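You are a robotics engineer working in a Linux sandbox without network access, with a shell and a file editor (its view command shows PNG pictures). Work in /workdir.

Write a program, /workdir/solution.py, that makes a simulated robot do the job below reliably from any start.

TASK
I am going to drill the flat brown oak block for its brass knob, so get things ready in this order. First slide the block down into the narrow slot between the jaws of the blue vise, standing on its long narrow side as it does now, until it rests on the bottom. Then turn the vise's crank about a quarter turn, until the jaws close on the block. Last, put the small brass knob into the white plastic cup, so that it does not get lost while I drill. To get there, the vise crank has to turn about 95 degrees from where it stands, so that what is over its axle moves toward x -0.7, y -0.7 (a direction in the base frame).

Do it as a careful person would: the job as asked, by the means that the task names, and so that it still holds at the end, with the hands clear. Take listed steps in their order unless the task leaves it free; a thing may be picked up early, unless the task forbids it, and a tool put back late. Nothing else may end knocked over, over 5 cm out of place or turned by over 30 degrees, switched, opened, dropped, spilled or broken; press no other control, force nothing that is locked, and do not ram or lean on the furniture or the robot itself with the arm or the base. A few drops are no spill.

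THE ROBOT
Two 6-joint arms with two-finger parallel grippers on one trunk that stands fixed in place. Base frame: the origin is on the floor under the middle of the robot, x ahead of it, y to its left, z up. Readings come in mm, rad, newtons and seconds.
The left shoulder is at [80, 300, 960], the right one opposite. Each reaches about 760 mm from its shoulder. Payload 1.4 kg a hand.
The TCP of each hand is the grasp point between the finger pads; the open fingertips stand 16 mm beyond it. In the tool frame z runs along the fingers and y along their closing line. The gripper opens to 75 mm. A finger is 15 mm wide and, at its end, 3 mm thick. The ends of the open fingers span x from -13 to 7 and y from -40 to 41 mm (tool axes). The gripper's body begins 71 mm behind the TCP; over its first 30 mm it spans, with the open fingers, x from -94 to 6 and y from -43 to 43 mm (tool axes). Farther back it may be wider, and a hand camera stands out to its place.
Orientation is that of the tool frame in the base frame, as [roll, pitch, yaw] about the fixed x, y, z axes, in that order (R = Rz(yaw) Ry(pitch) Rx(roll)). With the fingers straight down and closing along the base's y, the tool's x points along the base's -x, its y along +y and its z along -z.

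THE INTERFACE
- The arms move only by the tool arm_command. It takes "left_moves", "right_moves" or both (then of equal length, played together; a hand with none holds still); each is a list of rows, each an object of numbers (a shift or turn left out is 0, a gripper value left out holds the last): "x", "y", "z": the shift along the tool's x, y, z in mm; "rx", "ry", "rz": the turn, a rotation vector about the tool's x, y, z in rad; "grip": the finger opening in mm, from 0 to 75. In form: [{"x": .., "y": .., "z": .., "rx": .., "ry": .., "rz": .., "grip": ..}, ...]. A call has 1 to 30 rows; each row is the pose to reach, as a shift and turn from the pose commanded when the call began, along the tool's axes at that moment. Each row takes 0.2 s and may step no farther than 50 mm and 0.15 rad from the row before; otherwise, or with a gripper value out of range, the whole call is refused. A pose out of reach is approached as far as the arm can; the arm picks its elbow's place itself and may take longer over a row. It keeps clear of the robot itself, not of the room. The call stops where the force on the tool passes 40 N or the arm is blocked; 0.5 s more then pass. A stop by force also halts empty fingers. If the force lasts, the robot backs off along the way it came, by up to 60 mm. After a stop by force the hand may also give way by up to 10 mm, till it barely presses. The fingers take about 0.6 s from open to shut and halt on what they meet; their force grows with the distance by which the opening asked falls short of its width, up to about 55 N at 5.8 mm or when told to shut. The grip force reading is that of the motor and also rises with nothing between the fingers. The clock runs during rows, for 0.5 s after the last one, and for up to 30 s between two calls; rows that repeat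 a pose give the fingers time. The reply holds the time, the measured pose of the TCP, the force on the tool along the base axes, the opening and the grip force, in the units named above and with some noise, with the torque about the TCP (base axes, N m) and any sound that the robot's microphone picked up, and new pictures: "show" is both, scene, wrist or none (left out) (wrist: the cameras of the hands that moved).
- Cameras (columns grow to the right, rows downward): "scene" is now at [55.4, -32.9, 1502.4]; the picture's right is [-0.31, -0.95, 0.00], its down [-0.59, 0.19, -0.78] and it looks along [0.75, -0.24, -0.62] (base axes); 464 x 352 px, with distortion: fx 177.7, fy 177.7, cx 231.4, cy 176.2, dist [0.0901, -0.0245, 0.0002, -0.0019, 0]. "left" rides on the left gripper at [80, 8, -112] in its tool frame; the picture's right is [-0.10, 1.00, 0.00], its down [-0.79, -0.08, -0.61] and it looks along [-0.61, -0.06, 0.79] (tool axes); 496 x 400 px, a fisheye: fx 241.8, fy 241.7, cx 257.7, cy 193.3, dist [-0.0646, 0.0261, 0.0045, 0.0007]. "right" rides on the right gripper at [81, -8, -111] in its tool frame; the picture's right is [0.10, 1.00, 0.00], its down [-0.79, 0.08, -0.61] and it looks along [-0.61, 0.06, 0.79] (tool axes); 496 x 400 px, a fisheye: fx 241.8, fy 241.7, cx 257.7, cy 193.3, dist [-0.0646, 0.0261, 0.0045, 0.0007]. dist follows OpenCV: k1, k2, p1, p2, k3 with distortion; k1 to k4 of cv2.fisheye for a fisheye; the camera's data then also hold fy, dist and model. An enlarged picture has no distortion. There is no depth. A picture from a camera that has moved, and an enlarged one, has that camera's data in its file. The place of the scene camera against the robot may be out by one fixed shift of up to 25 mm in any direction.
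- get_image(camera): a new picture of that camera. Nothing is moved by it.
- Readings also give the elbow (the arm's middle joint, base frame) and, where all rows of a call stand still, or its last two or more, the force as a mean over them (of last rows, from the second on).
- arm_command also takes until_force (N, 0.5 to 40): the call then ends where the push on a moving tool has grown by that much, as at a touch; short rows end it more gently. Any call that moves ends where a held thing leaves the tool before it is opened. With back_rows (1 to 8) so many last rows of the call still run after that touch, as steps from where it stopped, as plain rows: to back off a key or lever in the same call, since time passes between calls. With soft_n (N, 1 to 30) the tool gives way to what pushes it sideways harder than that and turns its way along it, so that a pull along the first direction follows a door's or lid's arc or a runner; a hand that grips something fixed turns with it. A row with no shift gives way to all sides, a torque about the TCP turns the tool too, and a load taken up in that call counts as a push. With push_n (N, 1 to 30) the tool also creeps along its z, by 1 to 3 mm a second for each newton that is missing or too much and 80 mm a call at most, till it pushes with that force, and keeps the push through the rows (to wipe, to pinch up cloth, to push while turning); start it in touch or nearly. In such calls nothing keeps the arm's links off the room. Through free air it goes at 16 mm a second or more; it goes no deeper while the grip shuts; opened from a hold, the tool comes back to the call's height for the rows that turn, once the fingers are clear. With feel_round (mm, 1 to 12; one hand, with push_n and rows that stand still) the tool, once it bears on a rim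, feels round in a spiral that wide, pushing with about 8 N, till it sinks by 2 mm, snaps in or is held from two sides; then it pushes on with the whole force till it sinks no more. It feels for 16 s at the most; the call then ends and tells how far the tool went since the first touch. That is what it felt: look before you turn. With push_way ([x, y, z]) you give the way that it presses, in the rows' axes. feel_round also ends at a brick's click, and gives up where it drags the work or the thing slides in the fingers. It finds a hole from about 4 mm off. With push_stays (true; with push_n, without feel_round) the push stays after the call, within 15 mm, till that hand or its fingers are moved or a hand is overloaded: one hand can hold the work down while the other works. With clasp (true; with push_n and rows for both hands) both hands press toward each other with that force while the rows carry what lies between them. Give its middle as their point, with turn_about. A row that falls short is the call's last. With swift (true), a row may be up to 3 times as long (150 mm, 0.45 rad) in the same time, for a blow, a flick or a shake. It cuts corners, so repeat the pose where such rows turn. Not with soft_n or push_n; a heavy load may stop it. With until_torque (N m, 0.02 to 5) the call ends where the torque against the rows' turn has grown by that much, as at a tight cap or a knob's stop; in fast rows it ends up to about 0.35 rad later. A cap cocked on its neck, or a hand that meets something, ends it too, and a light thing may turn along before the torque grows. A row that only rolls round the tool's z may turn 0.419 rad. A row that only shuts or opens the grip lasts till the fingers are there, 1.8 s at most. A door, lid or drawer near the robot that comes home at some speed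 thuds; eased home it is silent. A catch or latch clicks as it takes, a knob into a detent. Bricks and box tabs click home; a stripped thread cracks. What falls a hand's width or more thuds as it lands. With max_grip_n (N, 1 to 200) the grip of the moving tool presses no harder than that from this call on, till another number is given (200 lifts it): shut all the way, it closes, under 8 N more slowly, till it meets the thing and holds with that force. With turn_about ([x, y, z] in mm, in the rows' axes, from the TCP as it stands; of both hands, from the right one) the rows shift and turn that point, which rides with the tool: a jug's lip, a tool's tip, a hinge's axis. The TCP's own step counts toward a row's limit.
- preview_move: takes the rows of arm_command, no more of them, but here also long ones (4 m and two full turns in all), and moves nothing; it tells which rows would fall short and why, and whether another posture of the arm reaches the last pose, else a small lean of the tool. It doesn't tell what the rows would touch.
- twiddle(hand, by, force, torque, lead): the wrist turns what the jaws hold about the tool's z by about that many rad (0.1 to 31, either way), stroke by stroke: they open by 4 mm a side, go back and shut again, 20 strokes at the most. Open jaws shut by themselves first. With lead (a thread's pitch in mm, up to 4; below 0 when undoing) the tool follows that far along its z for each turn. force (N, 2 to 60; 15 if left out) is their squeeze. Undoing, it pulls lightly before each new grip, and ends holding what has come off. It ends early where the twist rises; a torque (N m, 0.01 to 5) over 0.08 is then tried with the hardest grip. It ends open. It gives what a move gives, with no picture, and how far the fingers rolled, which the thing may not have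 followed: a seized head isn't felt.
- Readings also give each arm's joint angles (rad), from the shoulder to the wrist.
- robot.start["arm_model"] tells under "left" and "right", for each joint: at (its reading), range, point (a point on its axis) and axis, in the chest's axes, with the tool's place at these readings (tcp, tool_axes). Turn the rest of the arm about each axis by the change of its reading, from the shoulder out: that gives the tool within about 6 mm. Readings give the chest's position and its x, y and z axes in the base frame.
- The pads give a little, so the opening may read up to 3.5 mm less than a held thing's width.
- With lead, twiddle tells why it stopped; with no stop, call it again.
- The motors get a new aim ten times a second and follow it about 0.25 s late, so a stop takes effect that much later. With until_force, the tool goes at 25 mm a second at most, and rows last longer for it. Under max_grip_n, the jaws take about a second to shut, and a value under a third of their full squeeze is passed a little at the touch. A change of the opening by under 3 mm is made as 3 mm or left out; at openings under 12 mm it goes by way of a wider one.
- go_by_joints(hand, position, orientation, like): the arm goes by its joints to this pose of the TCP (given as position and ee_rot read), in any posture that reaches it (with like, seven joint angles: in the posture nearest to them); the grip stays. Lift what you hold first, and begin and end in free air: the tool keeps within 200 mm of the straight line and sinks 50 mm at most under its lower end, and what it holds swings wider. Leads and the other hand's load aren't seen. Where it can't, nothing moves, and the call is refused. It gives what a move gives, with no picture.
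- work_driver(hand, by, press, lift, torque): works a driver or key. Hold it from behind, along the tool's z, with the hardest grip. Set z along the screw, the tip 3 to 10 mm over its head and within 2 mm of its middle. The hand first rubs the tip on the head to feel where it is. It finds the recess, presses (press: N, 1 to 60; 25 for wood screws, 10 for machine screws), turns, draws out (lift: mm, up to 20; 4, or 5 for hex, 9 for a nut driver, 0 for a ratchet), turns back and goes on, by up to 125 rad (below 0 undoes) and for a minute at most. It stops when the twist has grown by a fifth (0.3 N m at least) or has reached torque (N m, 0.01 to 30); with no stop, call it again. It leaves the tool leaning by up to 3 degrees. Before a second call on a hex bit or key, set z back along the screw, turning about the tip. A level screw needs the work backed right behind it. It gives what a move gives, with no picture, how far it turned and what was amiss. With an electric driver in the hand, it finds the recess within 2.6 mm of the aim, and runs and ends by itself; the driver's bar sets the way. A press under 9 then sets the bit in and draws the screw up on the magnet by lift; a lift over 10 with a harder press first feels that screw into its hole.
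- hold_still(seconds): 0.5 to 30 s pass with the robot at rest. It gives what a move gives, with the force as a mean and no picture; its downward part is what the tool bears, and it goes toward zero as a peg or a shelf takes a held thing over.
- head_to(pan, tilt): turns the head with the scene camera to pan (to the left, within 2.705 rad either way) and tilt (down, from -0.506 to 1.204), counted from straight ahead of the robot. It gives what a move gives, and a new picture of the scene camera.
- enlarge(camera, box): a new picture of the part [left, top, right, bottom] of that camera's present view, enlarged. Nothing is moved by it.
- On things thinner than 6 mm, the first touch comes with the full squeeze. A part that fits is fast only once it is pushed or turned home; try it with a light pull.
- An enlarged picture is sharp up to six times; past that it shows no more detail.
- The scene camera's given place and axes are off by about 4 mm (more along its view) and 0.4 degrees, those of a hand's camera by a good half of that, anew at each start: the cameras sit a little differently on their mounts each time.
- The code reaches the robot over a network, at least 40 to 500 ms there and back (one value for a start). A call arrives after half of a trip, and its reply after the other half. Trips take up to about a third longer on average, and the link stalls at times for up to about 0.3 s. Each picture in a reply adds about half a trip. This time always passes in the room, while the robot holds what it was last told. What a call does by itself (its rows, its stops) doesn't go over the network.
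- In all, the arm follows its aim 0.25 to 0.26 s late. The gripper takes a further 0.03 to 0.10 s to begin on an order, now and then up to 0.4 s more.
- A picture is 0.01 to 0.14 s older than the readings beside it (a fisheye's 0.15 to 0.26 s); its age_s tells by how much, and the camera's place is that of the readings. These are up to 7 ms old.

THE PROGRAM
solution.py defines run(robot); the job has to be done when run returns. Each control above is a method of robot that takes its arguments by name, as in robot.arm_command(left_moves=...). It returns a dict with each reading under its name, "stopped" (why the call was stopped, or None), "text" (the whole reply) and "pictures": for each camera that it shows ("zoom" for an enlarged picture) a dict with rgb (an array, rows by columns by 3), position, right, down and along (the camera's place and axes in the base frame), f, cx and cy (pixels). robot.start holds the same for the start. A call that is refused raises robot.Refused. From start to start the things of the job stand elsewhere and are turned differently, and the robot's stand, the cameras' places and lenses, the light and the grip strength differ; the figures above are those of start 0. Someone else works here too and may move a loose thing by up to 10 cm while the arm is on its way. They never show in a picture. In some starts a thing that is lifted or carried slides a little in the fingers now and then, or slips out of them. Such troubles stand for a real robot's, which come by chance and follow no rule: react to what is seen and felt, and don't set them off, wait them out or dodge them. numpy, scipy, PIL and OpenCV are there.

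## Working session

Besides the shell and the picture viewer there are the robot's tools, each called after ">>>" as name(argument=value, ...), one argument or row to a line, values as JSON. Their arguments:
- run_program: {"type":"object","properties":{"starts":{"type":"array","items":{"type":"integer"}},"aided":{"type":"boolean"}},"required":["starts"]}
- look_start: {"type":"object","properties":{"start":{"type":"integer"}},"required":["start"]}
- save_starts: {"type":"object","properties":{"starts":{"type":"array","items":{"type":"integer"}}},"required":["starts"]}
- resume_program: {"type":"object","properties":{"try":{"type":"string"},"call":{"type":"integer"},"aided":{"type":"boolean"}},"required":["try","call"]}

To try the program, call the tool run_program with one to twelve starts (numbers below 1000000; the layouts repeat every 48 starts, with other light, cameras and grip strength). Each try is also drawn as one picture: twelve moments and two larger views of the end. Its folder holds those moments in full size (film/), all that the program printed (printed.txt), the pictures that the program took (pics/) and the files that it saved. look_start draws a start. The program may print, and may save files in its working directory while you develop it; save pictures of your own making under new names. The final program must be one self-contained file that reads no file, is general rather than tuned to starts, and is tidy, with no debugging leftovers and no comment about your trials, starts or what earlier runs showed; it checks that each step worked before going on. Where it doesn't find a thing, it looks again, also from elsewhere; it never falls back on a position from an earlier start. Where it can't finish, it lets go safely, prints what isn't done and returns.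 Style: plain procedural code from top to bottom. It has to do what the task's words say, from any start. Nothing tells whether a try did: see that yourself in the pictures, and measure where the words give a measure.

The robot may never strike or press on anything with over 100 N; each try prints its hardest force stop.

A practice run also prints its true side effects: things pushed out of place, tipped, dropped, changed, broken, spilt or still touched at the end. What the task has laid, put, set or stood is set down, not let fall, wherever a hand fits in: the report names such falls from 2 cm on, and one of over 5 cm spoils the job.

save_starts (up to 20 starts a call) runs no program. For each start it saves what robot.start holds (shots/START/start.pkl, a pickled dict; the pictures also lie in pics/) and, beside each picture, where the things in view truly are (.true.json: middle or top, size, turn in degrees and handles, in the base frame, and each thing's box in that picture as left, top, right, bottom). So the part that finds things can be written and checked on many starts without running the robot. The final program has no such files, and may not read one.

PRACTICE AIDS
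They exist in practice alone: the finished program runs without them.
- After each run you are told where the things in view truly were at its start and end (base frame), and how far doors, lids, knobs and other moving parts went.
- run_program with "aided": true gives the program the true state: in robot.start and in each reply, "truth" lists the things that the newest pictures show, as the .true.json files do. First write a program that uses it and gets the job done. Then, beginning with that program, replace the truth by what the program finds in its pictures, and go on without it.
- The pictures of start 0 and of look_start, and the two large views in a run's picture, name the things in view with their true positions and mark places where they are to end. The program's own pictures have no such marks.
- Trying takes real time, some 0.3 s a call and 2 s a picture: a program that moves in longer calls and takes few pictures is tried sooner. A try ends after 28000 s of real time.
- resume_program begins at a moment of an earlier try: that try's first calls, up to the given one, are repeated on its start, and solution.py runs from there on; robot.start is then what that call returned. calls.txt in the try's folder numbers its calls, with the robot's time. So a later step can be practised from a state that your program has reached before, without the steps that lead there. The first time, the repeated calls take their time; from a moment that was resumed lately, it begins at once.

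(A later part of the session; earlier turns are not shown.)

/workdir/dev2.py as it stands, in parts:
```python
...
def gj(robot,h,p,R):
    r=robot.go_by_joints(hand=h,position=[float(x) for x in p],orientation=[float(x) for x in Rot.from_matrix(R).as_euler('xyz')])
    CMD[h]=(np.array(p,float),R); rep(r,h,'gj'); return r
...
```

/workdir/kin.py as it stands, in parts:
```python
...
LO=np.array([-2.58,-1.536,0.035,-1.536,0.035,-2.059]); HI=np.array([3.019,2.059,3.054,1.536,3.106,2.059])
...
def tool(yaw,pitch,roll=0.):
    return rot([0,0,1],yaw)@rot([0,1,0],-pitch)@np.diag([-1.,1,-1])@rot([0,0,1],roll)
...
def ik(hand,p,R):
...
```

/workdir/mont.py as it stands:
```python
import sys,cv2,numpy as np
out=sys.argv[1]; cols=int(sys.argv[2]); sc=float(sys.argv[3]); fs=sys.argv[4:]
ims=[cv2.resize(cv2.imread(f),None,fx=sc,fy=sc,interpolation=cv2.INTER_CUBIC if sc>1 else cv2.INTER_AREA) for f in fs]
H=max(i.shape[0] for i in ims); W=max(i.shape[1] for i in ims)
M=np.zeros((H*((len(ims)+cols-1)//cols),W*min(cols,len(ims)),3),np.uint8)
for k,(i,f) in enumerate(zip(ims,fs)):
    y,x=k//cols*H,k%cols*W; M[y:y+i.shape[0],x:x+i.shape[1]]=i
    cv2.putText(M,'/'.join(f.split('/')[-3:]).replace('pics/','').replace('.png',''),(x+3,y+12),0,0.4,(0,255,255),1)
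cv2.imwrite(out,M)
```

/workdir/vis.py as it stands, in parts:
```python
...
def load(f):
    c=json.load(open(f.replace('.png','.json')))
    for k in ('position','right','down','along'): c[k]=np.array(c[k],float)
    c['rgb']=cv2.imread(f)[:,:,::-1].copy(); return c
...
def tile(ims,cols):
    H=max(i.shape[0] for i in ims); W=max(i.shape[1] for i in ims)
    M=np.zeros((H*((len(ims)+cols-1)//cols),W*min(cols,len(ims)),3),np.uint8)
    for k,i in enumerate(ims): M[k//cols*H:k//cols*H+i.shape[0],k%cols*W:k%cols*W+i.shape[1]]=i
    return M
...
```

View /workdir/pics/m.png

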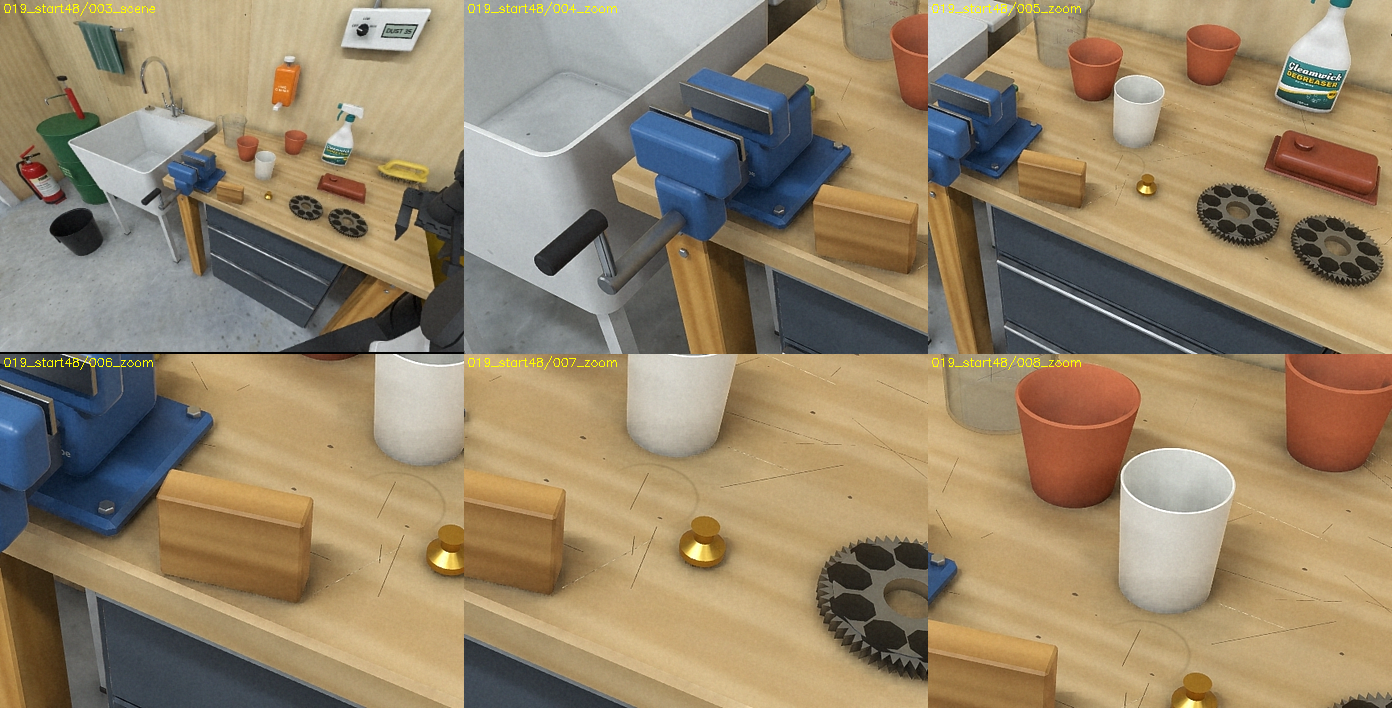

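```bash
cd /workdir && cat > lay.py <<'E'
import json,numpy as np
def things(s):
    T={}
    for c in ['scene','left','right']:
        for t in json.load(open(f'shots/{s}/pics/000_{c}.true.json'))['things']: T.setdefault(t['name'],t)
    return T
def vise(T):
    v=np.array(T['vise jaws']['top']); y=np.radians(T['vise jaws']['yaw']+90); n=np.array([np.cos(y),np.sin(y),0]); return v,n,np.cross([0,0,1],n)
if __name__=='__main__':
  for s in range(36):
    T=things(s)
    if 'vise jaws' not in T: print(s,list(T)); continue
    v,n,a=vise(T); f=lambda k:'(%4d,%4d)'%((T[k]['centre']-v)@n,(T[k]['centre']-v)@a) if k in T else '    -     '
    b=T.get('oak block'); ny=np.degrees(np.arctan2(n[1],n[0]))
    az=lambda k:'%4d/%3d'%(np.hypot(T[k]['centre'][0]-60,T[k]['centre'][1]+300),np.degrees(np.arctan2(T[k]['centre'][1]+300,T[k]['centre'][0]-60))) if k in T else '   -    '
    print('%2d'%s,v[:2].astype(int),'blk',f('oak block'),az('oak block'),'yaw %4d rel n %4d'%((b['yaw']+90)%180-90,(b['yaw']-ny+90)%180-90) if b else '','knob',f('cabinet knob'),az('cabinet knob'),'cup',f('oil measuring cup'),az('oil measuring cup'),' '.join(k[:6]+f(k).replace(' ','') for k in T if k[:4] not in('vise','oak ','cabi','oil ','rag ') and 'centre' in T[k] and T[k]['centre'][2]>870))
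E
python3 lay.py
```

```text
 0 [731 -66] blk (  16,-166)  574/ 10 yaw   57 rel n  -78 knob (  99,-292)  536/ -4 cup ( 218,-222)  672/ -6 drive (116,-432) valve (286,-532)
 1 [731   4] blk (  21,-152)  605/ 17 yaw   69 rel n  -66 knob (  73,-326)  492/  2 cup ( 202,-248)  639/ -1 drive (115,-456) valve (286,-556)
 2 [731 -66] blk (  11,-250)  504/  5 yaw   38 rel n   83 knob (  16,-375)  419/ -5 cup ( 148,-169)  656/  0 drive (115,-503) valve (286,-603)
 3 [696 -31] blk (  24,-127)  585/ 15 yaw   31 rel n   76 knob (  25,-321)  427/  3 cup ( 120,-298)  510/ -3 drive (115,-463) valve (285,-562)
 4 [564 270] blk (  26,-171)  663/ 36 yaw  -13 rel n  -13 knob ( 114,-460)  627/ 10 cup (  98,-346)  642/ 20 drive (116,-596)
 5 [696 -31] blk (  14,-178)  536/ 14 yaw   46 rel n  -89 knob ( 130,-337)  492/ -7 cup ( 176,-166)  643/  2 drive (115,-448) valve (286,-548)
 6 [731   4] blk (  16,-267)  504/ 11 yaw   72 rel n  -63 knob (   8,-408)  388/  1 cup ( 189,-333)  572/ -6 drive (115,-603) valve (286,-703)
 7 [731   4] blk (  25,-162)  598/ 16 yaw  -34 rel n   11 knob (  14,-282)  491/ 11 cup ( 142,-302)  558/ -1 drive (115,-581) valve (285,-541)
 8 [731   4] blk (   7,-132)  617/ 19 yaw   42 rel n   87 knob (  47,-246)  538/ 10 cup ( 137,-310)  549/ -1 drive (115,-466) valve (285,-567)
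 9 [731   4] blk (  19,-161)  596/ 17 yaw    5 rel n   50 knob ( 100,-333)  506/  0 cup ( 164,-152)  683/  6 drive (115,-468) valve (286,-567)
10 [767  40] blk (  24,-254)  562/ 14 yaw   24 rel n   69 knob (  33,-400)  449/  4 cup ( 217,-364)  607/ -6 drive (115,-584) valve (286,-683)
11 [731 -66] blk (  20,-142)  596/ 11 yaw   89 rel n  -46 knob (  14,-436)  381/-12 cup (  95,-337)  505/ -8 drive (115,-482) valve (286,-581)
12 [731   4] blk (  17,-136)  618/ 18 yaw    5 rel n   50 knob (  67,-360)  464/  0 cup ( 189,-360)  556/ -8 drive (115,-506) valve (285,-606)
13 [696 -31] blk (  13,-272)  457/  8 yaw   49 rel n  -86 knob     -         -     cup ( 144,-189)  604/  3 drive (115,-500) valve (286,-600)
14 [731   4] blk (  26,-266)  510/ 10 yaw  -31 rel n   14 knob (  16,-407)  395/  0 cup ( 156,-408)  502/-10 drive (115,-603) valve (286,-703)
15 [731   4] blk (  21,-176)  585/ 16 yaw  -90 rel n  -45 knob (  28,-321)  467/  6 cup ( 210,-231)  656/  0 drive (115,-469) valve (285,-569)
16 [731   4] blk (  21,-308)  473/  8 yaw   -6 rel n   39 knob (  18,-384)  412/  2 cup ( 132,-441)  464/-12 drive (115,-601) valve (286,-700)
17 [731 -66] blk (  15,-210)  538/  7 yaw   75 rel n  -60 knob (  53,-439)  414/-15 cup ( 213,-244)  655/ -7 drive (116,-584)
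18 [731   4] blk (  16,-168)  589/ 17 yaw   34 rel n   79 knob (  20,-304)  475/  8 cup ( 181,-113)  725/  7 drive (115,-579) valve (286,-539)
19 [767  40] blk (   6,-297)  516/ 14 yaw   45 rel n  -90 knob (  29,-424)  428/  2 cup ( 209,-363)  601/ -6 drive (115,-598) valve (285,-697)
20 [696 -31] blk (  17,-324)  419/  3 yaw   10 rel n   55 knob ( 117,-332)  486/ -5 cup ( 180,-457)  476/-22 drive (115,-586) valve (285,-685)
21 [767  40] blk (  24,-222)  590/ 16 yaw   48 rel n  -87 knob (  14,-412)  426/  5 cup ( 144,-224)  655/  6 drive (115,-497) valve (286,-597)
22 [696 -31] blk (   5,-147)  559/ 16 yaw   45 rel n  -90 knob (  77,-325)  461/ -1 cup (  94,-207)  558/  5 drive (115,-446) valve (285,-547)
23 [731   4] blk (   6,-202)  554/ 16 yaw   45 rel n  -90 knob (  26,-283)  496/  9 cup ( 115,-230)  592/  5 drive (115,-502) valve (285,-602)
24 [564 270] blk (   6,-291)  581/ 28 yaw  -90 rel n  -90 knob (  19,-401)  549/ 17 cup ( 187,-468)  698/  8 drive (116,-591) sponge(170,51)
25 [731 -66] blk (  16,-207)  541/  8 yaw    7 rel n   52 knob (  13,-423)  388/-11 cup ( 172,-289)  595/ -8 drive (115,-458) valve (286,-557)
26 [564 270] blk (  10,-326)  568/ 25 yaw  -81 rel n  -81 knob (   7,-471)  520/ 10 cup ( 162,-414)  684/ 13 drive (116,-584) sponge(170,51)
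27 [696 -31] blk (  23,-224)  502/ 10 yaw   73 rel n  -62 knob (  48,-377)  404/ -4 cup ( 146,-323)  514/ -7 drive (115,-586) valve (285,-685)
28 [731   4] blk (  14,-140)  613/ 18 yaw   68 rel n  -67 knob (  94,-403)  454/ -6 cup ( 176,-174)  674/  4 drive (115,-497) valve (286,-597)
29 [731   4] blk (  14,-193)  567/ 16 yaw   65 rel n  -70 knob (  95,-335)  501/  0 cup ( 197,-235)  644/  0 drive (115,-487) valve (286,-587)
30 [731 -66] blk (  24,-130)  608/ 11 yaw  -71 rel n  -26 knob (  76,-220)  569/  2 cup ( 118,-313)  537/ -7 drive (116,-451) valve (286,-552)
31 [731   4] blk (  12,-207)  553/ 15 yaw   57 rel n  -78 knob (  90,-336)  497/  0 cup ( 210,-352)  577/ -9 drive (115,-599) valve (285,-700)
32 [731   4] blk (  21,-140)  616/ 17 yaw   81 rel n  -54 knob (  26,-270)  506/ 10 cup ( 185,-234)  637/  0 drive (115,-452) valve (285,-552)
33 [731   4] blk (  24,-354)  438/  4 yaw   76 rel n  -59 knob     -         -     cup ( 125,-216)  610/  5 drive (115,-572) valve (285,-673)
34 [696 -31] blk (   5,-141)  564/ 16 yaw   45 rel n  -90 knob ( 144,-228)  577/  0 cup (  91,-126)  621/ 10 drive (115,-441) valve (285,-541)
35 [731   4] blk (   7,-214)  545/ 15 yaw   28 rel n   73 knob (  70,-395)  441/ -3 cup ( 190,-188)  672/  3 drive (115,-506) valve (285,-605)
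```

```bash
cd /workdir && python3 - <<'E'
from kin import *
for v,yaw in [((731.3,-66.4),45),((731.3,4.3),45),((695.9,-31.1),45),((766.6,39.6),45),((564,270),90)]:
  for off in (50,63):
    for z in (1010,1085):
        out=[]
        for th in range(50,111,5):
            y=np.radians(yaw); R=tool(y,np.radians(th)); p=np.array([v[0]-off*np.cos(y),v[1]-off*np.sin(y),z])
            q,m=ik('right',p,R); out.append('%4d%s'%(m,' ' if (q>LO).all() and (q<HI).all() else '*'))
        print(v,off,z,' '.join(out))
E
cat runs/009_start9/printed.txt | cut -c1-200 | head -70
```

```text
(731.3, -66.4) 50 1010  -46   -27    -9     8    25    40    54    66    75    81    85    85    83 
(731.3, -66.4) 50 1085  -82   -63   -43   -24    -6    10    27    41    53    63    70    74    76 
(731.3, -66.4) 63 1010  -36   -17     0    18    35    50    64    76    85    92    95    96    93 
(731.3, -66.4) 63 1085  -73   -54   -34   -15     2    20    36    50    63    73    80    84    86 
(731.3, 4.3) 50 1010  -61   -42   -23    -5    10    26    39    51    60    66    70    71    68 
(731.3, 4.3) 50 1085  -97   -77   -57   -38   -19    -2    13    27    39    49    56    60    61 
(731.3, 4.3) 63 1010  -51   -32   -13     4    21    37    50    62    71    78    81    82    80 
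(731.3, 4.3) 63 1085  -87   -67   -47   -28    -9     7    23    37    49    59    66    71    72 
(695.9, -31.1) 50 1010  -22    -2    15    34    51    67    81    93   102   109   113   114   111 
(695.9, -31.1) 50 1085  -59   -39   -20     0    17    35    52    66    79    89    97   102   104 
(695.9, -31.1) 63 1010  -12     7    26    44    61    77    91   103   113   120   124   125   122 
(695.9, -31.1) 63 1085  -50   -30   -10     8    27    45    61    76    89   100   108   112   114 
(766.6, 39.6) 50 1010 -102   -83   -65   -47   -30   -15    -2     8    17    23    26    27    25 
(766.6, 39.6) 50 1085 -135  -115   -96   -77   -59   -42   -27   -13    -2     6    13    17    18 
(766.6, 39.6) 63 1010  -92   -72   -54   -36   -19    -4     8    19    28    34    38    38    36 
(766.6, 39.6) 63 1085 -125  -105   -86   -67   -48   -32   -16    -2     8    17    24    28    29 
(564, 270) 50 1010 -125  -109   -93   -77   -61   -46   -33   -22   -13    -8    -7    -9   -14 
(564, 270) 50 1085 -158  -141  -124  -107   -90   -73   -57   -43   -32   -23   -18   -17   -18 
(564, 270) 63 1010 -118  -102   -86   -70   -55   -40   -26   -15    -6    -1     0    -2    -7 
(564, 270) 63 1085 -151  -135  -118  -101   -83   -67   -51   -36   -25   -16   -11   -10   -11 
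  1.4 gj r [ 230 -521 1045] e [ 0 -1 -5] dq [  0 -12  -7   5  -7  -8] F [ 0  2 -4] w 75.0 0 
  3.0 gj l [ 233  524 1053] e [3 4 3] dq [-4 -5 13  8  1 15] F [1 2 3] w 75.0 0 
  6.7 gj r [ 523 -133 1057] e [0 0 5] dq [ 3  8  9 -9  7  5] F [-1 -1  2] w 75.0 0 
  7.8  r [ 524 -133  998] e [1 1 6] dq [  1   9  12 -14   7   5] F [ 0 -1  4] w 75.0 0 
  9.3  r [ 576 -130  926] e [-4  0  0] dq [ -4  11 -13  -4  -5   3] F [-6 -1  2] w 75.0 0 
 10.3  r [ 584 -128  935] e [-2  0  2] dq [-5  7 -9  5 -5  3] F [-4  0  0] w 75.0 0 
 11.2  r [ 584 -128  935] e [-1  1  4] dq [-5  5 -4 14 -5  1] F [0 1 1] w 75.0 0 
 13.4  r [ 583 -129  931] e [-1  0  1] dq [-3  3 -4 -2 -3  1] F [-2  0  1] w 29.4 59 
 16.6  r [ 581 -128 1072] e [ -1   0 -30] dq [  1 -27 -19 -31   3   1] F [ 0  0 -5] w 29.4 59 
    oak block ([627.0, -124.0, 1053.0], 5.0, 5, None)
 19.4  r [ 663  -58 1101] e [ -4   1 -17] dq [ -5   3 -28 -29 -10  -5] F [-10  -3  -4] w 29.4 59 
 20.8  r [ 683  -49 1084] e [ -3  -2 -18] dq [  2   4 -32 -23  -2  -6] F [-9 -3 -4] w 29.4 59 
 21.9  r [ 683  -46 1086] e [ -2  -3 -16] dq [  5  -6 -10 -41   3  -3] F [-3 -2 -2] w 29.4 59 
    oak block ([717.0, -7.0, 1068.0], 45.0, 3, None)
 23.5  r [ 682  -50 1075] e [  1   1 -30] dq [ -1 -29  -1 -48  -2  -3] F [12  5 -1] w 29.4 59 
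 24.8  r [ 680  -52 1086] e [  2   2 -31] dq [ -5 -34   6 -56  -7  -2] F [10  3  1] w 29.4 59 
    oak block ([712.0, -9.0, 1068.0], 45.0, 3, None)
 26.2  r [ 682  -58 1087] e [  2   1 -33] dq [ -3 -34   0 -53 -10   0] F [8 2 0] w 29.4 59 
 27.3  r [ 681  -57 1086] e [  2   1 -35] dq [ -4 -36  -5 -50  -8   1] F [ 0  0 -3] w 29.4 59 
    oak block ([714.0, -15.0, 1069.0], 45.0, 3, None)
 29.1  r [ 682  -56 1078] e [ -1  -2 -16] dq [  3  -8   1 -56  -1   2] F [2 1 1] w 29.4 59 
 30.8  r [ 683  -53 1063] e [ -2  -4 -12] dq [  4   3  -8 -43   3   2] F [-8 -2 -1] w 29.4 59 
    oak block ([717.0, -13.0, 1047.0], 45.0, 3, None)
 32.9  r [ 686  -49 1030] e [ -2  -4 -12] dq [  7  -2  -1 -50   9   1] F [-7 -2 -1] w 29.4 58 
    oak block ([720.0, -10.0, 1013.0], 44.0, 3, None)
 34.5  r [ 687  -46 1013] e [ -2  -4 -12] dq [  4  -1  -2 -48  -3  -1] F [-1  0  1] w 29.4 58 
    oak block ([721.0, -7.0, 997.0], 45.0, 3, None)
 36.0  r [ 687  -45 1012] e [-1 -3 -8] dq [  2   3  -6 -31  -6  -2] F [-7 -3  0] w 29.4 59 
 37.1  r [ 687  -45 1012] e [-1 -3 -4] dq [  0   7 -10 -15  -9  -3] F [-2 -1  0] w 29.4 58 
 38.2  r [ 687  -46 1012] e [-1 -2  0] dq [ -1  10 -13   2 -12  -4] F [-4 -1  0] w 29.4 59 
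    oak block ([720.0, -5.0, 996.0], 45.0, 3, None)
 39.9  r [ 687  -46 1012] e [-1 -2  0] dq [  1  10 -12  -2 -10  -4] F [-4 -2 -1] w 42.3 0 
    oak block ([722.0, -6.0, 995.0], 45.0, 0, None)
 41.3  r [ 648  -85 1005] e [ 3  1 -6] dq [ -2 -17  18 -17  -8  -8] F [ 8  2 -1] w 42.3 0 
    oak block ([722.0, -7.0, 995.0], 42.0, 0, None)
```

```bash
cd /workdir && ls runs/009_start9/pics/*.png runs/018_start9/pics/*.png | xargs -n1 basename | tr '\n' ' '; cd runs/009_start9/pics; F=$(ls *_right.png | sed -n '2,13p' | sed 's|^|runs/009_start9/pics/|'); cd /workdir; python3 mont.py pics/m.png 4 0.8 $F
```

```text
000_left.png 000_right.png 000_scene.png 003_scene.png 004_zoom.png 006_right.png 011_right.png 013_right.png 015_zoom.png 017_right.png 018_right.png 020_zoom.png 021_right.png 022_right.png 023_zoom.png 024_right.png 025_right.png 027_zoom.png 028_right.png 029_right.png 030_zoom.png 031_right.png 033_zoom.png 034_right.png 035_zoom.png 036_right.png 037_right.png 038_right.png 040_zoom.png 041_right.png 042_right.png 043_zoom.png 000_left.png 000_right.png 000_scene.png 003_scene.png 004_zoom.png 005_zoom.png 006_zoom.png 008_zoom.png 010_zoom.png 013_zoom.png 015_right.png 017_right.png 019_right.png 022_right.png 025_left.png 028_left.png 030_left.png 
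```

View /workdir/pics/m.png

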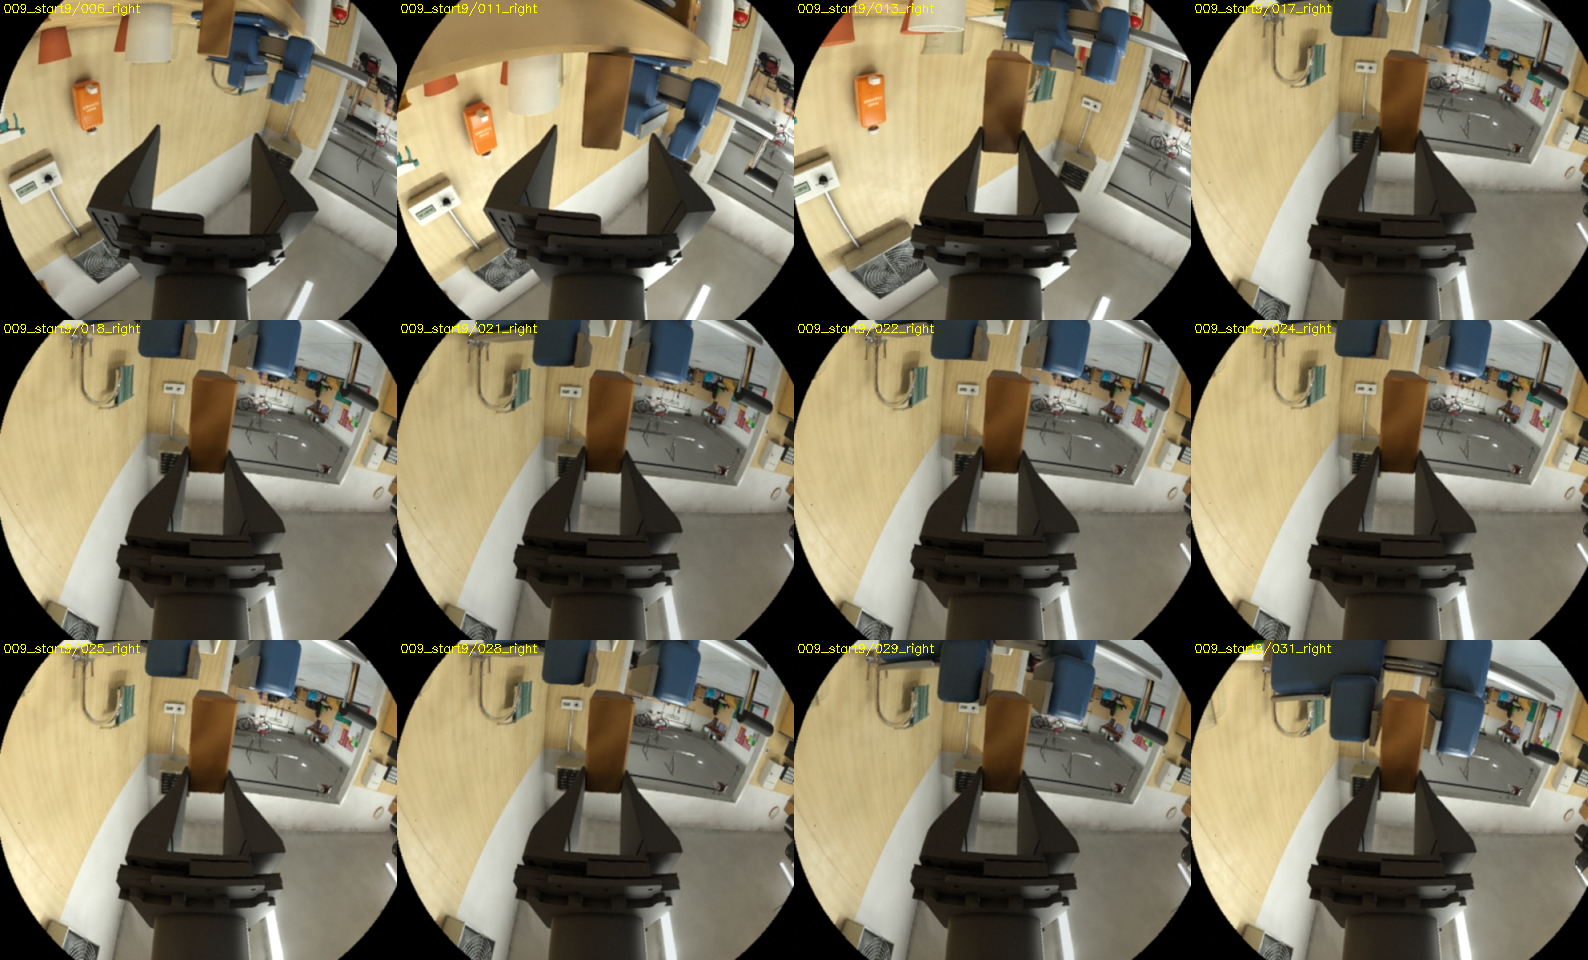

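```bash
mkdir -p /workdir/src && cd /workdir && cat > src/a_geom.py <<'E'
"""Stand the oak block in the vise, turn the crank, put the brass knob into the cup.

Lengths are in mm and angles in rad. A pose is a 4 x 4 matrix.
"""
import itertools

import cv2
import numpy as np
from scipy.ndimage import gaussian_filter1d
from scipy.optimize import least_squares
from scipy.spatial import ConvexHull
from scipy.spatial.transform import Rotation

X, Y, Z = np.eye(3)
inv = np.linalg.inv
norm = np.linalg.norm
rad = np.radians


class Trouble(Exception):
    """A step did not go as planned."""


# ---------------------------------------------------------------- geometry

def shift(x, y=0.0, z=0.0):
    pose = np.eye(4)
    pose[:3, 3] = x if np.ndim(x) else (x, y, z)
    return pose


def turn(vector):
    pose = np.eye(4)
    pose[:3, :3] = Rotation.from_rotvec(vector).as_matrix()
    return pose


def turn_of(pose):
    return Rotation.from_matrix(pose[:3, :3]).as_rotvec()


def twist(six):
    return shift(six[:3]) @ turn(six[3:6])


def apply(pose, points):
    return np.asarray(points, float) @ pose[:3, :3].T + pose[:3, 3]


def heading(vector):
    return np.arctan2(vector[1], vector[0])


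def wrap(angle, period=2 * np.pi):
    return (angle + period / 2) % period - period / 2


def between(start, end, share):
    pose = turn(share * turn_of(end @ inv(start))) @ start
    pose[:3, 3] = start[:3, 3] + share * (end[:3, 3] - start[:3, 3])
    return pose


def tool(yaw, pitch):
    """Fingers that close level and lean from straight down by pitch toward the heading yaw."""
    return turn(yaw * Z) @ turn((np.pi - pitch) * Y)

E
cat > t2.py <<'E'
from vis import *
import sys
def maps(rgb):
    log=np.log(cv2.GaussianBlur(rgb.astype(np.float32),(0,0),0.7)+4)
    warm=log[...,0]-log[...,2]; hue=log[...,0]-log[...,1]-0.33*warm; light=log.mean(2)
    return warm,hue,light
out=[]
for f in sys.argv[1:]:
    c=load(f); w,h,l=maps(c['rgb'])
    g=lambda m,a,b:cv2.cvtColor(np.clip((m-a)/(b-a)*255,0,255).astype(np.uint8),cv2.COLOR_GRAY2BGR)
    out+=[c['rgb'][:,:,::-1],g(w,-1,2),g(h,-.4,.4),g(l,2,5.6)]
cv2.imwrite('pics/m.png',cv2.resize(tile(out,4),None,fx=.8,fy=.8,interpolation=cv2.INTER_AREA))
E
python3 t2.py runs/009_start9/pics/011_right.png runs/009_start9/pics/031_right.png runs/018_start9/pics/019_right.png runs/018_start9/pics/028_left.png
```

```text
(no output)
```

View /workdir/pics/m.png

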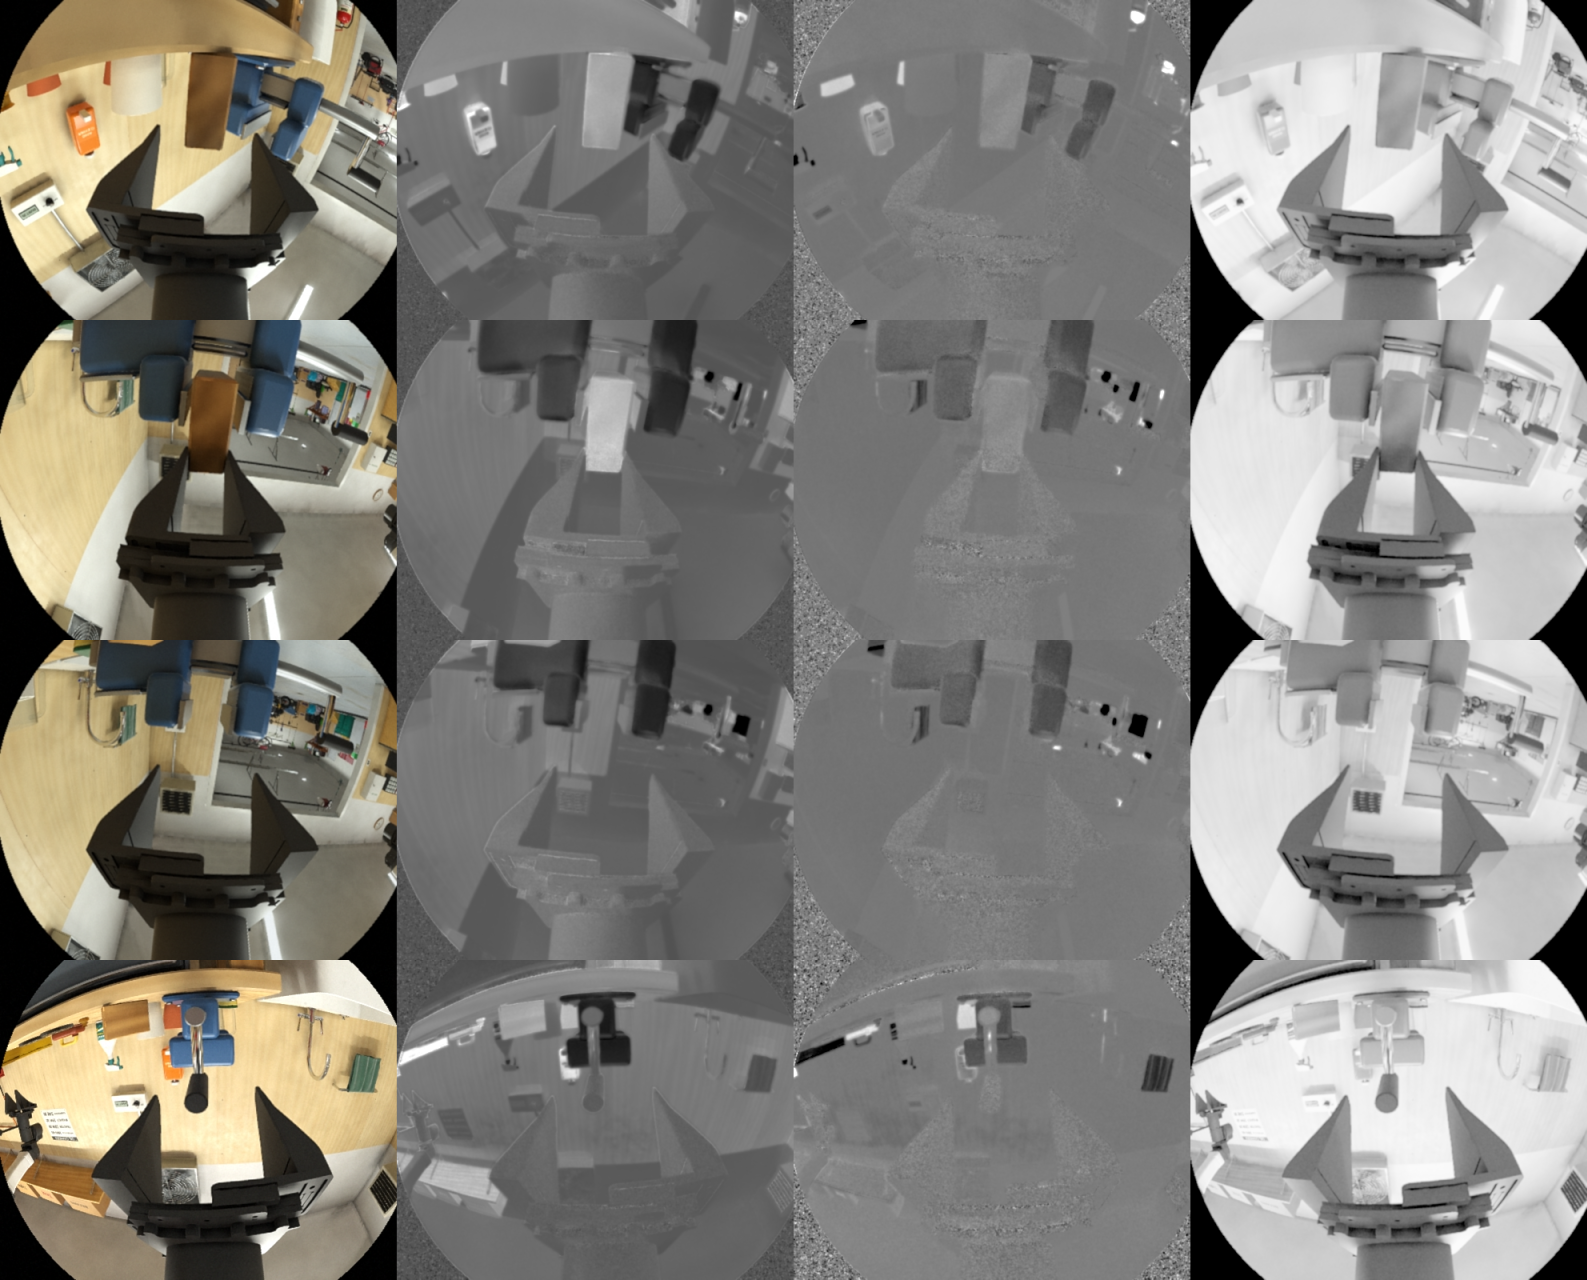

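```bash
cd /workdir && cat > src/c_vision.py <<'E'

# ---------------------------------------------------------------- vision

def view_of(picture):
    """A picture with its camera's pose and, for each look, a map of how much a pixel has that look."""
    rgb = np.asarray(picture["rgb"], np.float32)
    log = np.log(cv2.GaussianBlur(rgb, (0, 0), 0.7) + 4)
    warm = log[..., 0] - log[..., 2]
    red = log[..., 0] - log[..., 1] - 0.33 * warm
    light = log.mean(axis=2)
    maps = np.array([
        -np.clip(warm, -0.9, 0.2) / 0.5,
        np.clip(warm - 4 * np.maximum(red - 0.1, 0) - 4 * np.maximum(-red - 0.08, 0), 0.35, 1.8) / 0.3,
        np.clip(warm - 3 * red, 0.7, 2.2) / 0.6,
        -np.minimum(np.abs(warm - 0.1), 0.8) / 0.3 + 0.7 * np.minimum(light, 4.7),
        -light / 0.7], np.float32)
    pose = shift(picture["position"])
    axes = np.transpose([picture["right"], picture["down"], picture["along"]])
    pose[:3, :3] = Rotation.from_matrix(axes).as_matrix()
    return dict(picture, pose=pose, maps=maps, shade=np.sqrt(cv2.GaussianBlur(rgb, (0, 0), 0.6)))


def project(view, points):
    """Pixels of points that are given in the camera's axes."""
    x, y, z = points[..., 0], points[..., 1], points[..., 2]
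    k = view.get("dist")
    if view.get("model") == "fisheye":
        across = np.maximum(np.hypot(x, y), 1e-9)
        angle = np.arctan2(across, z)
        scale = angle * np.polyval([k[3], k[2], k[1], k[0], 1], angle ** 2) / across
        u, v = x * scale, y * scale
    else:
        u, v = x / np.maximum(z, 1), y / np.maximum(z, 1)
        if k is not None:
            square = np.minimum(u * u + v * v, 3.5)
            scale = np.polyval([k[4], k[1], k[0], 1], square)
            u, v = (u * scale + 2 * k[2] * u * v + k[3] * (square + 2 * u * u),
                    v * scale + 2 * k[3] * u * v + k[2] * (square + 2 * v * v))
    return np.stack([view["cx"] + view["f"] * u, view["cy"] + view.get("fy", view["f"]) * v], axis=-1)


def in_picture(view, pixels, margin=3):
    rows, columns = view["shade"].shape[:2]
    inside = np.all((pixels >= margin) & (pixels < (columns - margin, rows - margin)), axis=-1)
    if view.get("model") == "fisheye":
        inside &= norm(pixels - (view["cx"], view["cy"]), axis=-1) < 0.5 * columns
    return inside


def sample(image, pixels):
    return cv2.remap(image, pixels.astype(np.float32), None, cv2.INTER_LINEAR, borderMode=cv2.BORDER_REPLICATE)


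def first_hit(solids, rays, own):
    """For rays from the camera: how far the first solid other than their own is, and which one it is."""
    depth, which = np.full(len(rays), np.inf), np.full(len(rays), -1)
    for index, (_, _, corners, planes) in enumerate(solids):
        middle = corners.mean(axis=0)
        along = rays @ middle / norm(rays, axis=1)
        near = np.flatnonzero((middle @ middle - along ** 2 < norm(corners - middle, axis=1).max() ** 2) & (own != index))
        slope = rays[near] @ planes[:, :3].T
        cut = -planes[:, 3] / np.where(np.abs(slope) < 1e-9, 1e-9, slope)
        enter, leave = np.where(slope < 0, cut, 0).max(axis=1), np.where(slope >= 0, cut, np.inf).min(axis=1)
        hit = (enter < leave) & (enter < depth[near])
        depth[near[hit]], which[near[hit]] = enter[hit], index
    return depth, which


def outline(view, shapes, poses, step=4):
    """Points on the visible outlines of shapes, whose poses are given in the camera's axes."""
    solids = [(body, look, apply(pose, corners), planes @ inv(pose))
              for body, (shape, pose) in enumerate(zip(shapes, poses)) for look, corners, planes in shape]
    points, edges, own = [np.zeros((0, 3))], [np.zeros((0, 3))], [np.zeros(0, int)]
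    for index, (_, look, corners, _) in enumerate(solids):
        ahead = corners.mean(axis=0) / norm(corners.mean(axis=0))
        depth = corners @ ahead
        if look == COVER or depth.min() < 5:
            continue
        side = np.cross(Y, ahead) / norm(np.cross(Y, ahead))
        flat = corners @ np.transpose([side, np.cross(ahead, side)]) * view["f"] / depth[:, None]
        ring = ConvexHull(flat).vertices
        ring = np.append(ring, ring[0])
        run = np.append(0, np.cumsum(norm(np.diff(flat[ring], axis=0), axis=1)))
        at = np.arange(step / 2, run[-1], max(step, run[-1] / 200))
        piece = np.searchsorted(run, at) - 1
        a, b, share = ring[piece], ring[piece + 1], (at - run[piece]) / np.diff(run)[piece]
        share = share * depth[a] / (share * depth[a] + (1 - share) * depth[b])
        points.append(corners[a] + share[:, None] * (corners[b] - corners[a]))
        edges.append(corners[b] - corners[a])
        own.append(np.full(len(at), index))
    points, edges, own = np.concatenate(points), np.concatenate(edges), np.concatenate(own)
    pixels = project(view, points)
    keep = in_picture(view, pixels) & (points[:, 2] > 5)
    points, edges, own, pixels = points[keep], edges[keep], own[keep], pixels[keep]
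    outward = np.cross(edges, points)
    outward *= (norm(points, axis=1) / norm(outward, axis=1) / view["f"])[:, None]
    inner, _ = first_hit(solids, points - outward, own)
    outer, behind = first_hit(solids, points + 2.5 * outward, own)
    tangent = project(view, points + 0.01 * edges) - pixels
    normals = tangent[:, ::-1] * (1, -1) / norm(tangent, axis=1)[:, None]
    bodies, looks = np.array([solid[:2] for solid in solids] + [(-1, PLAIN)]).T
    plain = looks[own] == PLAIN
    keep = (np.minimum(inner, outer) > 0.995) & (looks[own] != looks[behind])
    keep &= ~plain | (bodies[own] == bodies[behind])
    normals[plain] *= -1
    local = np.einsum("nij,nj->ni", inv(poses)[bodies[own], :3], np.c_[points, np.ones(len(points))])
    found = dict(body=bodies[own], look=np.where(plain, looks[behind], looks[own]),
                 point=local, pixel=pixels, normal=normals)
    return {key: value[keep] for key, value in found.items()}


def pixels_of(view, marks, poses):
    pose = np.asarray(poses)[marks["body"]]
    return project(view, np.einsum("nij,nj->ni", pose[:, :3, :3], marks["point"]) + pose[:, :3, 3])


def rough_match(view, marks, pixels, blur):
    """How well the look falls off outward at each outline point, for many placings of the outline."""
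    match = np.zeros(pixels.shape[:2], np.float32)
    for look in np.unique(marks["look"]):
        if (look, blur) not in view:
            soft = cv2.GaussianBlur(view["maps"][look], (0, 0), blur)
            view[look, blur] = np.dstack(np.gradient(soft)[::-1]) * np.float32(-2.5 * blur)
        some = marks["look"] == look
        slope = sample(view[look, blur], pixels[:, some])
        match[:, some] = np.tanh(1.5 * (slope * marks["normal"][some].astype(np.float32)).sum(axis=2))
    return match * in_picture(view, pixels, 0)


def edge_offsets(view, marks, reach):
    """How far outward of each outline point the picture has a fitting edge, and whether it has one."""
    steps = np.arange(-reach - 3, reach + 3.1, 0.5)
    lines = marks["pixel"][:, None] + steps[None, :, None] * marks["normal"][:, None]
    rows = np.arange(len(lines))
    likeness = np.array([sample(image, lines) for image in view["maps"]])[marks["look"], rows]
    fall = np.tanh(np.maximum(-15 * gaussian_filter1d(likeness, 3, axis=1, order=1), 0))
    sharp = norm(gaussian_filter1d(sample(view["shade"], lines), 1.2, axis=1, order=1), axis=2)
    strength = fall * np.sqrt(sharp)
    best = np.argmax((strength * np.exp(-0.5 * (steps / reach) ** 2))[:, 2:-2], axis=1) + 2
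    for _ in range(3):
        best = np.clip(best + np.sign(strength[rows, best + 1] - strength[rows, best - 1]).astype(int)
                       * (np.maximum(strength[rows, best + 1], strength[rows, best - 1]) > strength[rows, best]),
                       1, len(steps) - 2)
    a, b, c = strength[rows, best - 1], strength[rows, best], strength[rows, best + 1]
    offset = steps[best] + 0.5 * np.clip(0.5 * (a - c) / np.minimum(a - 2 * b + c, -1e-9), -1, 1)
    return offset, fall[rows, best] > 0.45


def fit(views, shapes, layout, spread, blurs=(8, 4), reaches=(6, 4, 3, 2)):
    """Find the numbers at which the outlines of the shapes lie on the edges in the pictures.

    layout(numbers) gives the poses of the cameras and of the shapes; the numbers are expected
    within about spread of zero. Returns them and, for each view and shape, the share of the
    visible outline that lies on an edge.
    """
    spread = np.asarray(spread, float)
    random = np.random.default_rng(0)

    def seen(z):
        cameras, poses = layout(z * spread)
        return [inv(camera) @ np.array(poses) for camera in cameras]

    def linear(z, step):
        nudged = [seen(z + 0.01 * axis) for axis in np.eye(len(z))]
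        for index, (view, poses) in enumerate(zip(views, seen(z))):
            marks = outline(view, shapes, poses, step)
            moved = np.stack([pixels_of(view, marks, other[index]) for other in nudged], axis=2)
            if len(moved):
                yield view, marks, (moved - marks["pixel"][..., None]) / 0.01

    z = np.zeros(len(spread))
    for stage, blur in enumerate(blurs):
        parts = list(linear(z, 1.2 * blur + 2))
        if not parts:
            break
        slopes = np.concatenate([slope for _, _, slope in parts])
        _, gain, axes = np.linalg.svd(slopes.reshape(-1, len(z)) / np.sqrt(len(slopes)), full_matrices=False)
        best = np.zeros((1, len(z)))
        for scatter in (1e4, 1e4, 1.5 * blur, 0.8 * blur, 0.4 * blur)[2 * (stage > 0):]:
            noise = random.normal(size=(1500 if scatter > 100 else 500, len(gain)))
            noise = noise * np.minimum(1.2 if scatter > 100 else 0.4, scatter / (gain + 1e-9)) @ axes
            tries = np.vstack([best, noise + (0 if scatter > 100 else best[random.integers(len(best), size=len(noise))])])
            match = np.hstack([rough_match(view, marks, marks["pixel"] + np.moveaxis(slope @ tries.T, 2, 0), blur)
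                               for view, marks, slope in parts])
            best = tries[np.argsort(0.004 * ((z + tries) ** 2).sum(axis=1) - match.mean(axis=1))[:20]]
        z = z + best[0]
    for reach in reaches:
        rows, offsets = [np.zeros((0, len(z)))], [np.zeros(0)]
        for view, marks, slope in linear(z, 4):
            offset, good = edge_offsets(view, marks, reach)
            rows.append(np.einsum("ni,nij->nj", marks["normal"], slope)[good])
            offsets.append(offset[good])
        rows, offsets, change = np.concatenate(rows), np.concatenate(offsets), np.zeros(len(z))
        for _ in range(6):
            weight = min(2, 60 / (len(rows) + 1)) / (1 + ((offsets - rows @ change) / (0.35 * reach)) ** 2)
            change = np.linalg.solve(rows.T * weight @ rows + np.eye(len(z)), rows.T * weight @ offsets - z)
        z = z + change
    support = np.zeros((len(views), len(shapes)))
    for index, (view, poses) in enumerate(zip(views, seen(z))):
        marks = outline(view, shapes, poses)
        if len(marks["body"]):
            offset, good = edge_offsets(view, marks, 2)
            counts = np.bincount(marks["body"], minlength=len(shapes))
            hits = np.bincount(marks["body"], good & (np.abs(offset) < 1.8), len(shapes))
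            support[index] = hits / np.maximum(counts, 15)
    return z * spread, support

E
cat > src/b_shapes.py <<'E'

# ---------------------------------------------------------------- shapes

BLUE, OAK, BRASS, WHITE, BLACK, PLAIN, COVER = range(7)


def solid(look, corners):
    """A convex piece of a shape. PLAIN has no colour of its own; COVER only hides what is behind it."""
    planes = ConvexHull(corners).equations
    return look, np.array(corners, float), planes[np.unique(planes.round(4), axis=0, return_index=True)[1]]


def box(look, low, high, radius=0.0, rounded=True):
    bulge = np.array([d for d in itertools.product((0, 1, 2), repeat=3) if max(d) == 2], float) if rounded else np.eye(3)
    bulge *= radius / norm(bulge, axis=1)[:, None]
    middle, half = np.add(high, low) / 2, np.subtract(high, low) / 2 - radius
    signs = itertools.product((-1, 1), repeat=3)
    return solid(look, np.unique(np.vstack([middle + sign * (half + bulge) for sign in signs]), axis=0))


def rod(look, rings, pose=np.eye(4)):
    """A round piece about the z axis of pose, from pairs of height and radius."""
    angles = np.linspace(0, 2 * np.pi, 28, endpoint=False)
    return solid(look, apply(pose, [(r * np.cos(a), r * np.sin(a), z) for z, r in rings for a in angles]))


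def hand_shape(opening):
    shape = [box(COVER, (-96, -75, -170), (12, 75, -55))]
    for side in (-1, 1):
        inner = opening / 2 - 2
        shape.append(solid(COVER, [(x, side * (inner + y), z) for z, top, thick in ((19, -16, 8), (-57, -97, 30))
                                   for x in (top, 10) for y in (0, thick)]))
    return shape

E
cat > lib.py <<'E'
import glob,json,time,sys
exec(''.join(open(f).read() for f in sorted(glob.glob('/workdir/src/[a-z]_*.py'))))
def load(f):
    c=json.load(open(f.replace('.png','.json')))
    c['rgb']=cv2.imread(f)[:,:,::-1].copy(); return view_of(c)
def draw(v,shapes,poses,cam=None,sc=1,im=None,col=None):
    if im is None: im=cv2.resize(np.asarray(v['rgb'])[:,:,::-1],None,fx=sc,fy=sc,interpolation=cv2.INTER_CUBIC)
    m=outline(v,shapes,inv(v['pose'] if cam is None else cam)@np.array(poses),4/sc**.5)
    if len(m['body']):
      o,g=edge_offsets(v,m,2)
      for u,k in zip(m['pixel'],g&(abs(o)<1.8)): cv2.circle(im,(int(round(((u[0]+.5)*sc-.5)*4)),int(round(((u[1]+.5)*sc-.5)*4))),4,col or ((0,255,0) if k else (0,0,255)),-1,cv2.LINE_AA,2)
    return im
def tile(ims,cols):
    H=max(i.shape[0] for i in ims); W=max(i.shape[1] for i in ims)
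    M=np.zeros((H*((len(ims)+cols-1)//cols),W*min(cols,len(ims)),3),np.uint8)
    for k,i in enumerate(ims): M[k//cols*H:k//cols*H+i.shape[0],k%cols*W:k%cols*W+i.shape[1]]=i
    return M
def tvise(T):
    v=np.array(T['vise jaws']['top'],float)
    for c in [(731.3,-66.4),(731.3,4.3),(695.9,-31.1),(766.6,39.6),(564,270)]:
        if norm(v[:2]-c)<2: v[:2]=c
    return shift(v)@turn(rad(T['vise jaws']['yaw']+90)*Z)
np.set_printoptions(suppress=True,precision=1,linewidth=170)
E
python3 mont.py pics/m.png 4 1 runs/018_start9/pics/006_zoom.png runs/018_start9/pics/0{15,17,22}_right.png runs/018_start9/pics/0{25,30}_left.png runs/006_start3/pics/0{11,19,25}_zoom.png runs/006_start24/pics/0{08,11,19}_zoom.png
```

```text
(no output)
```

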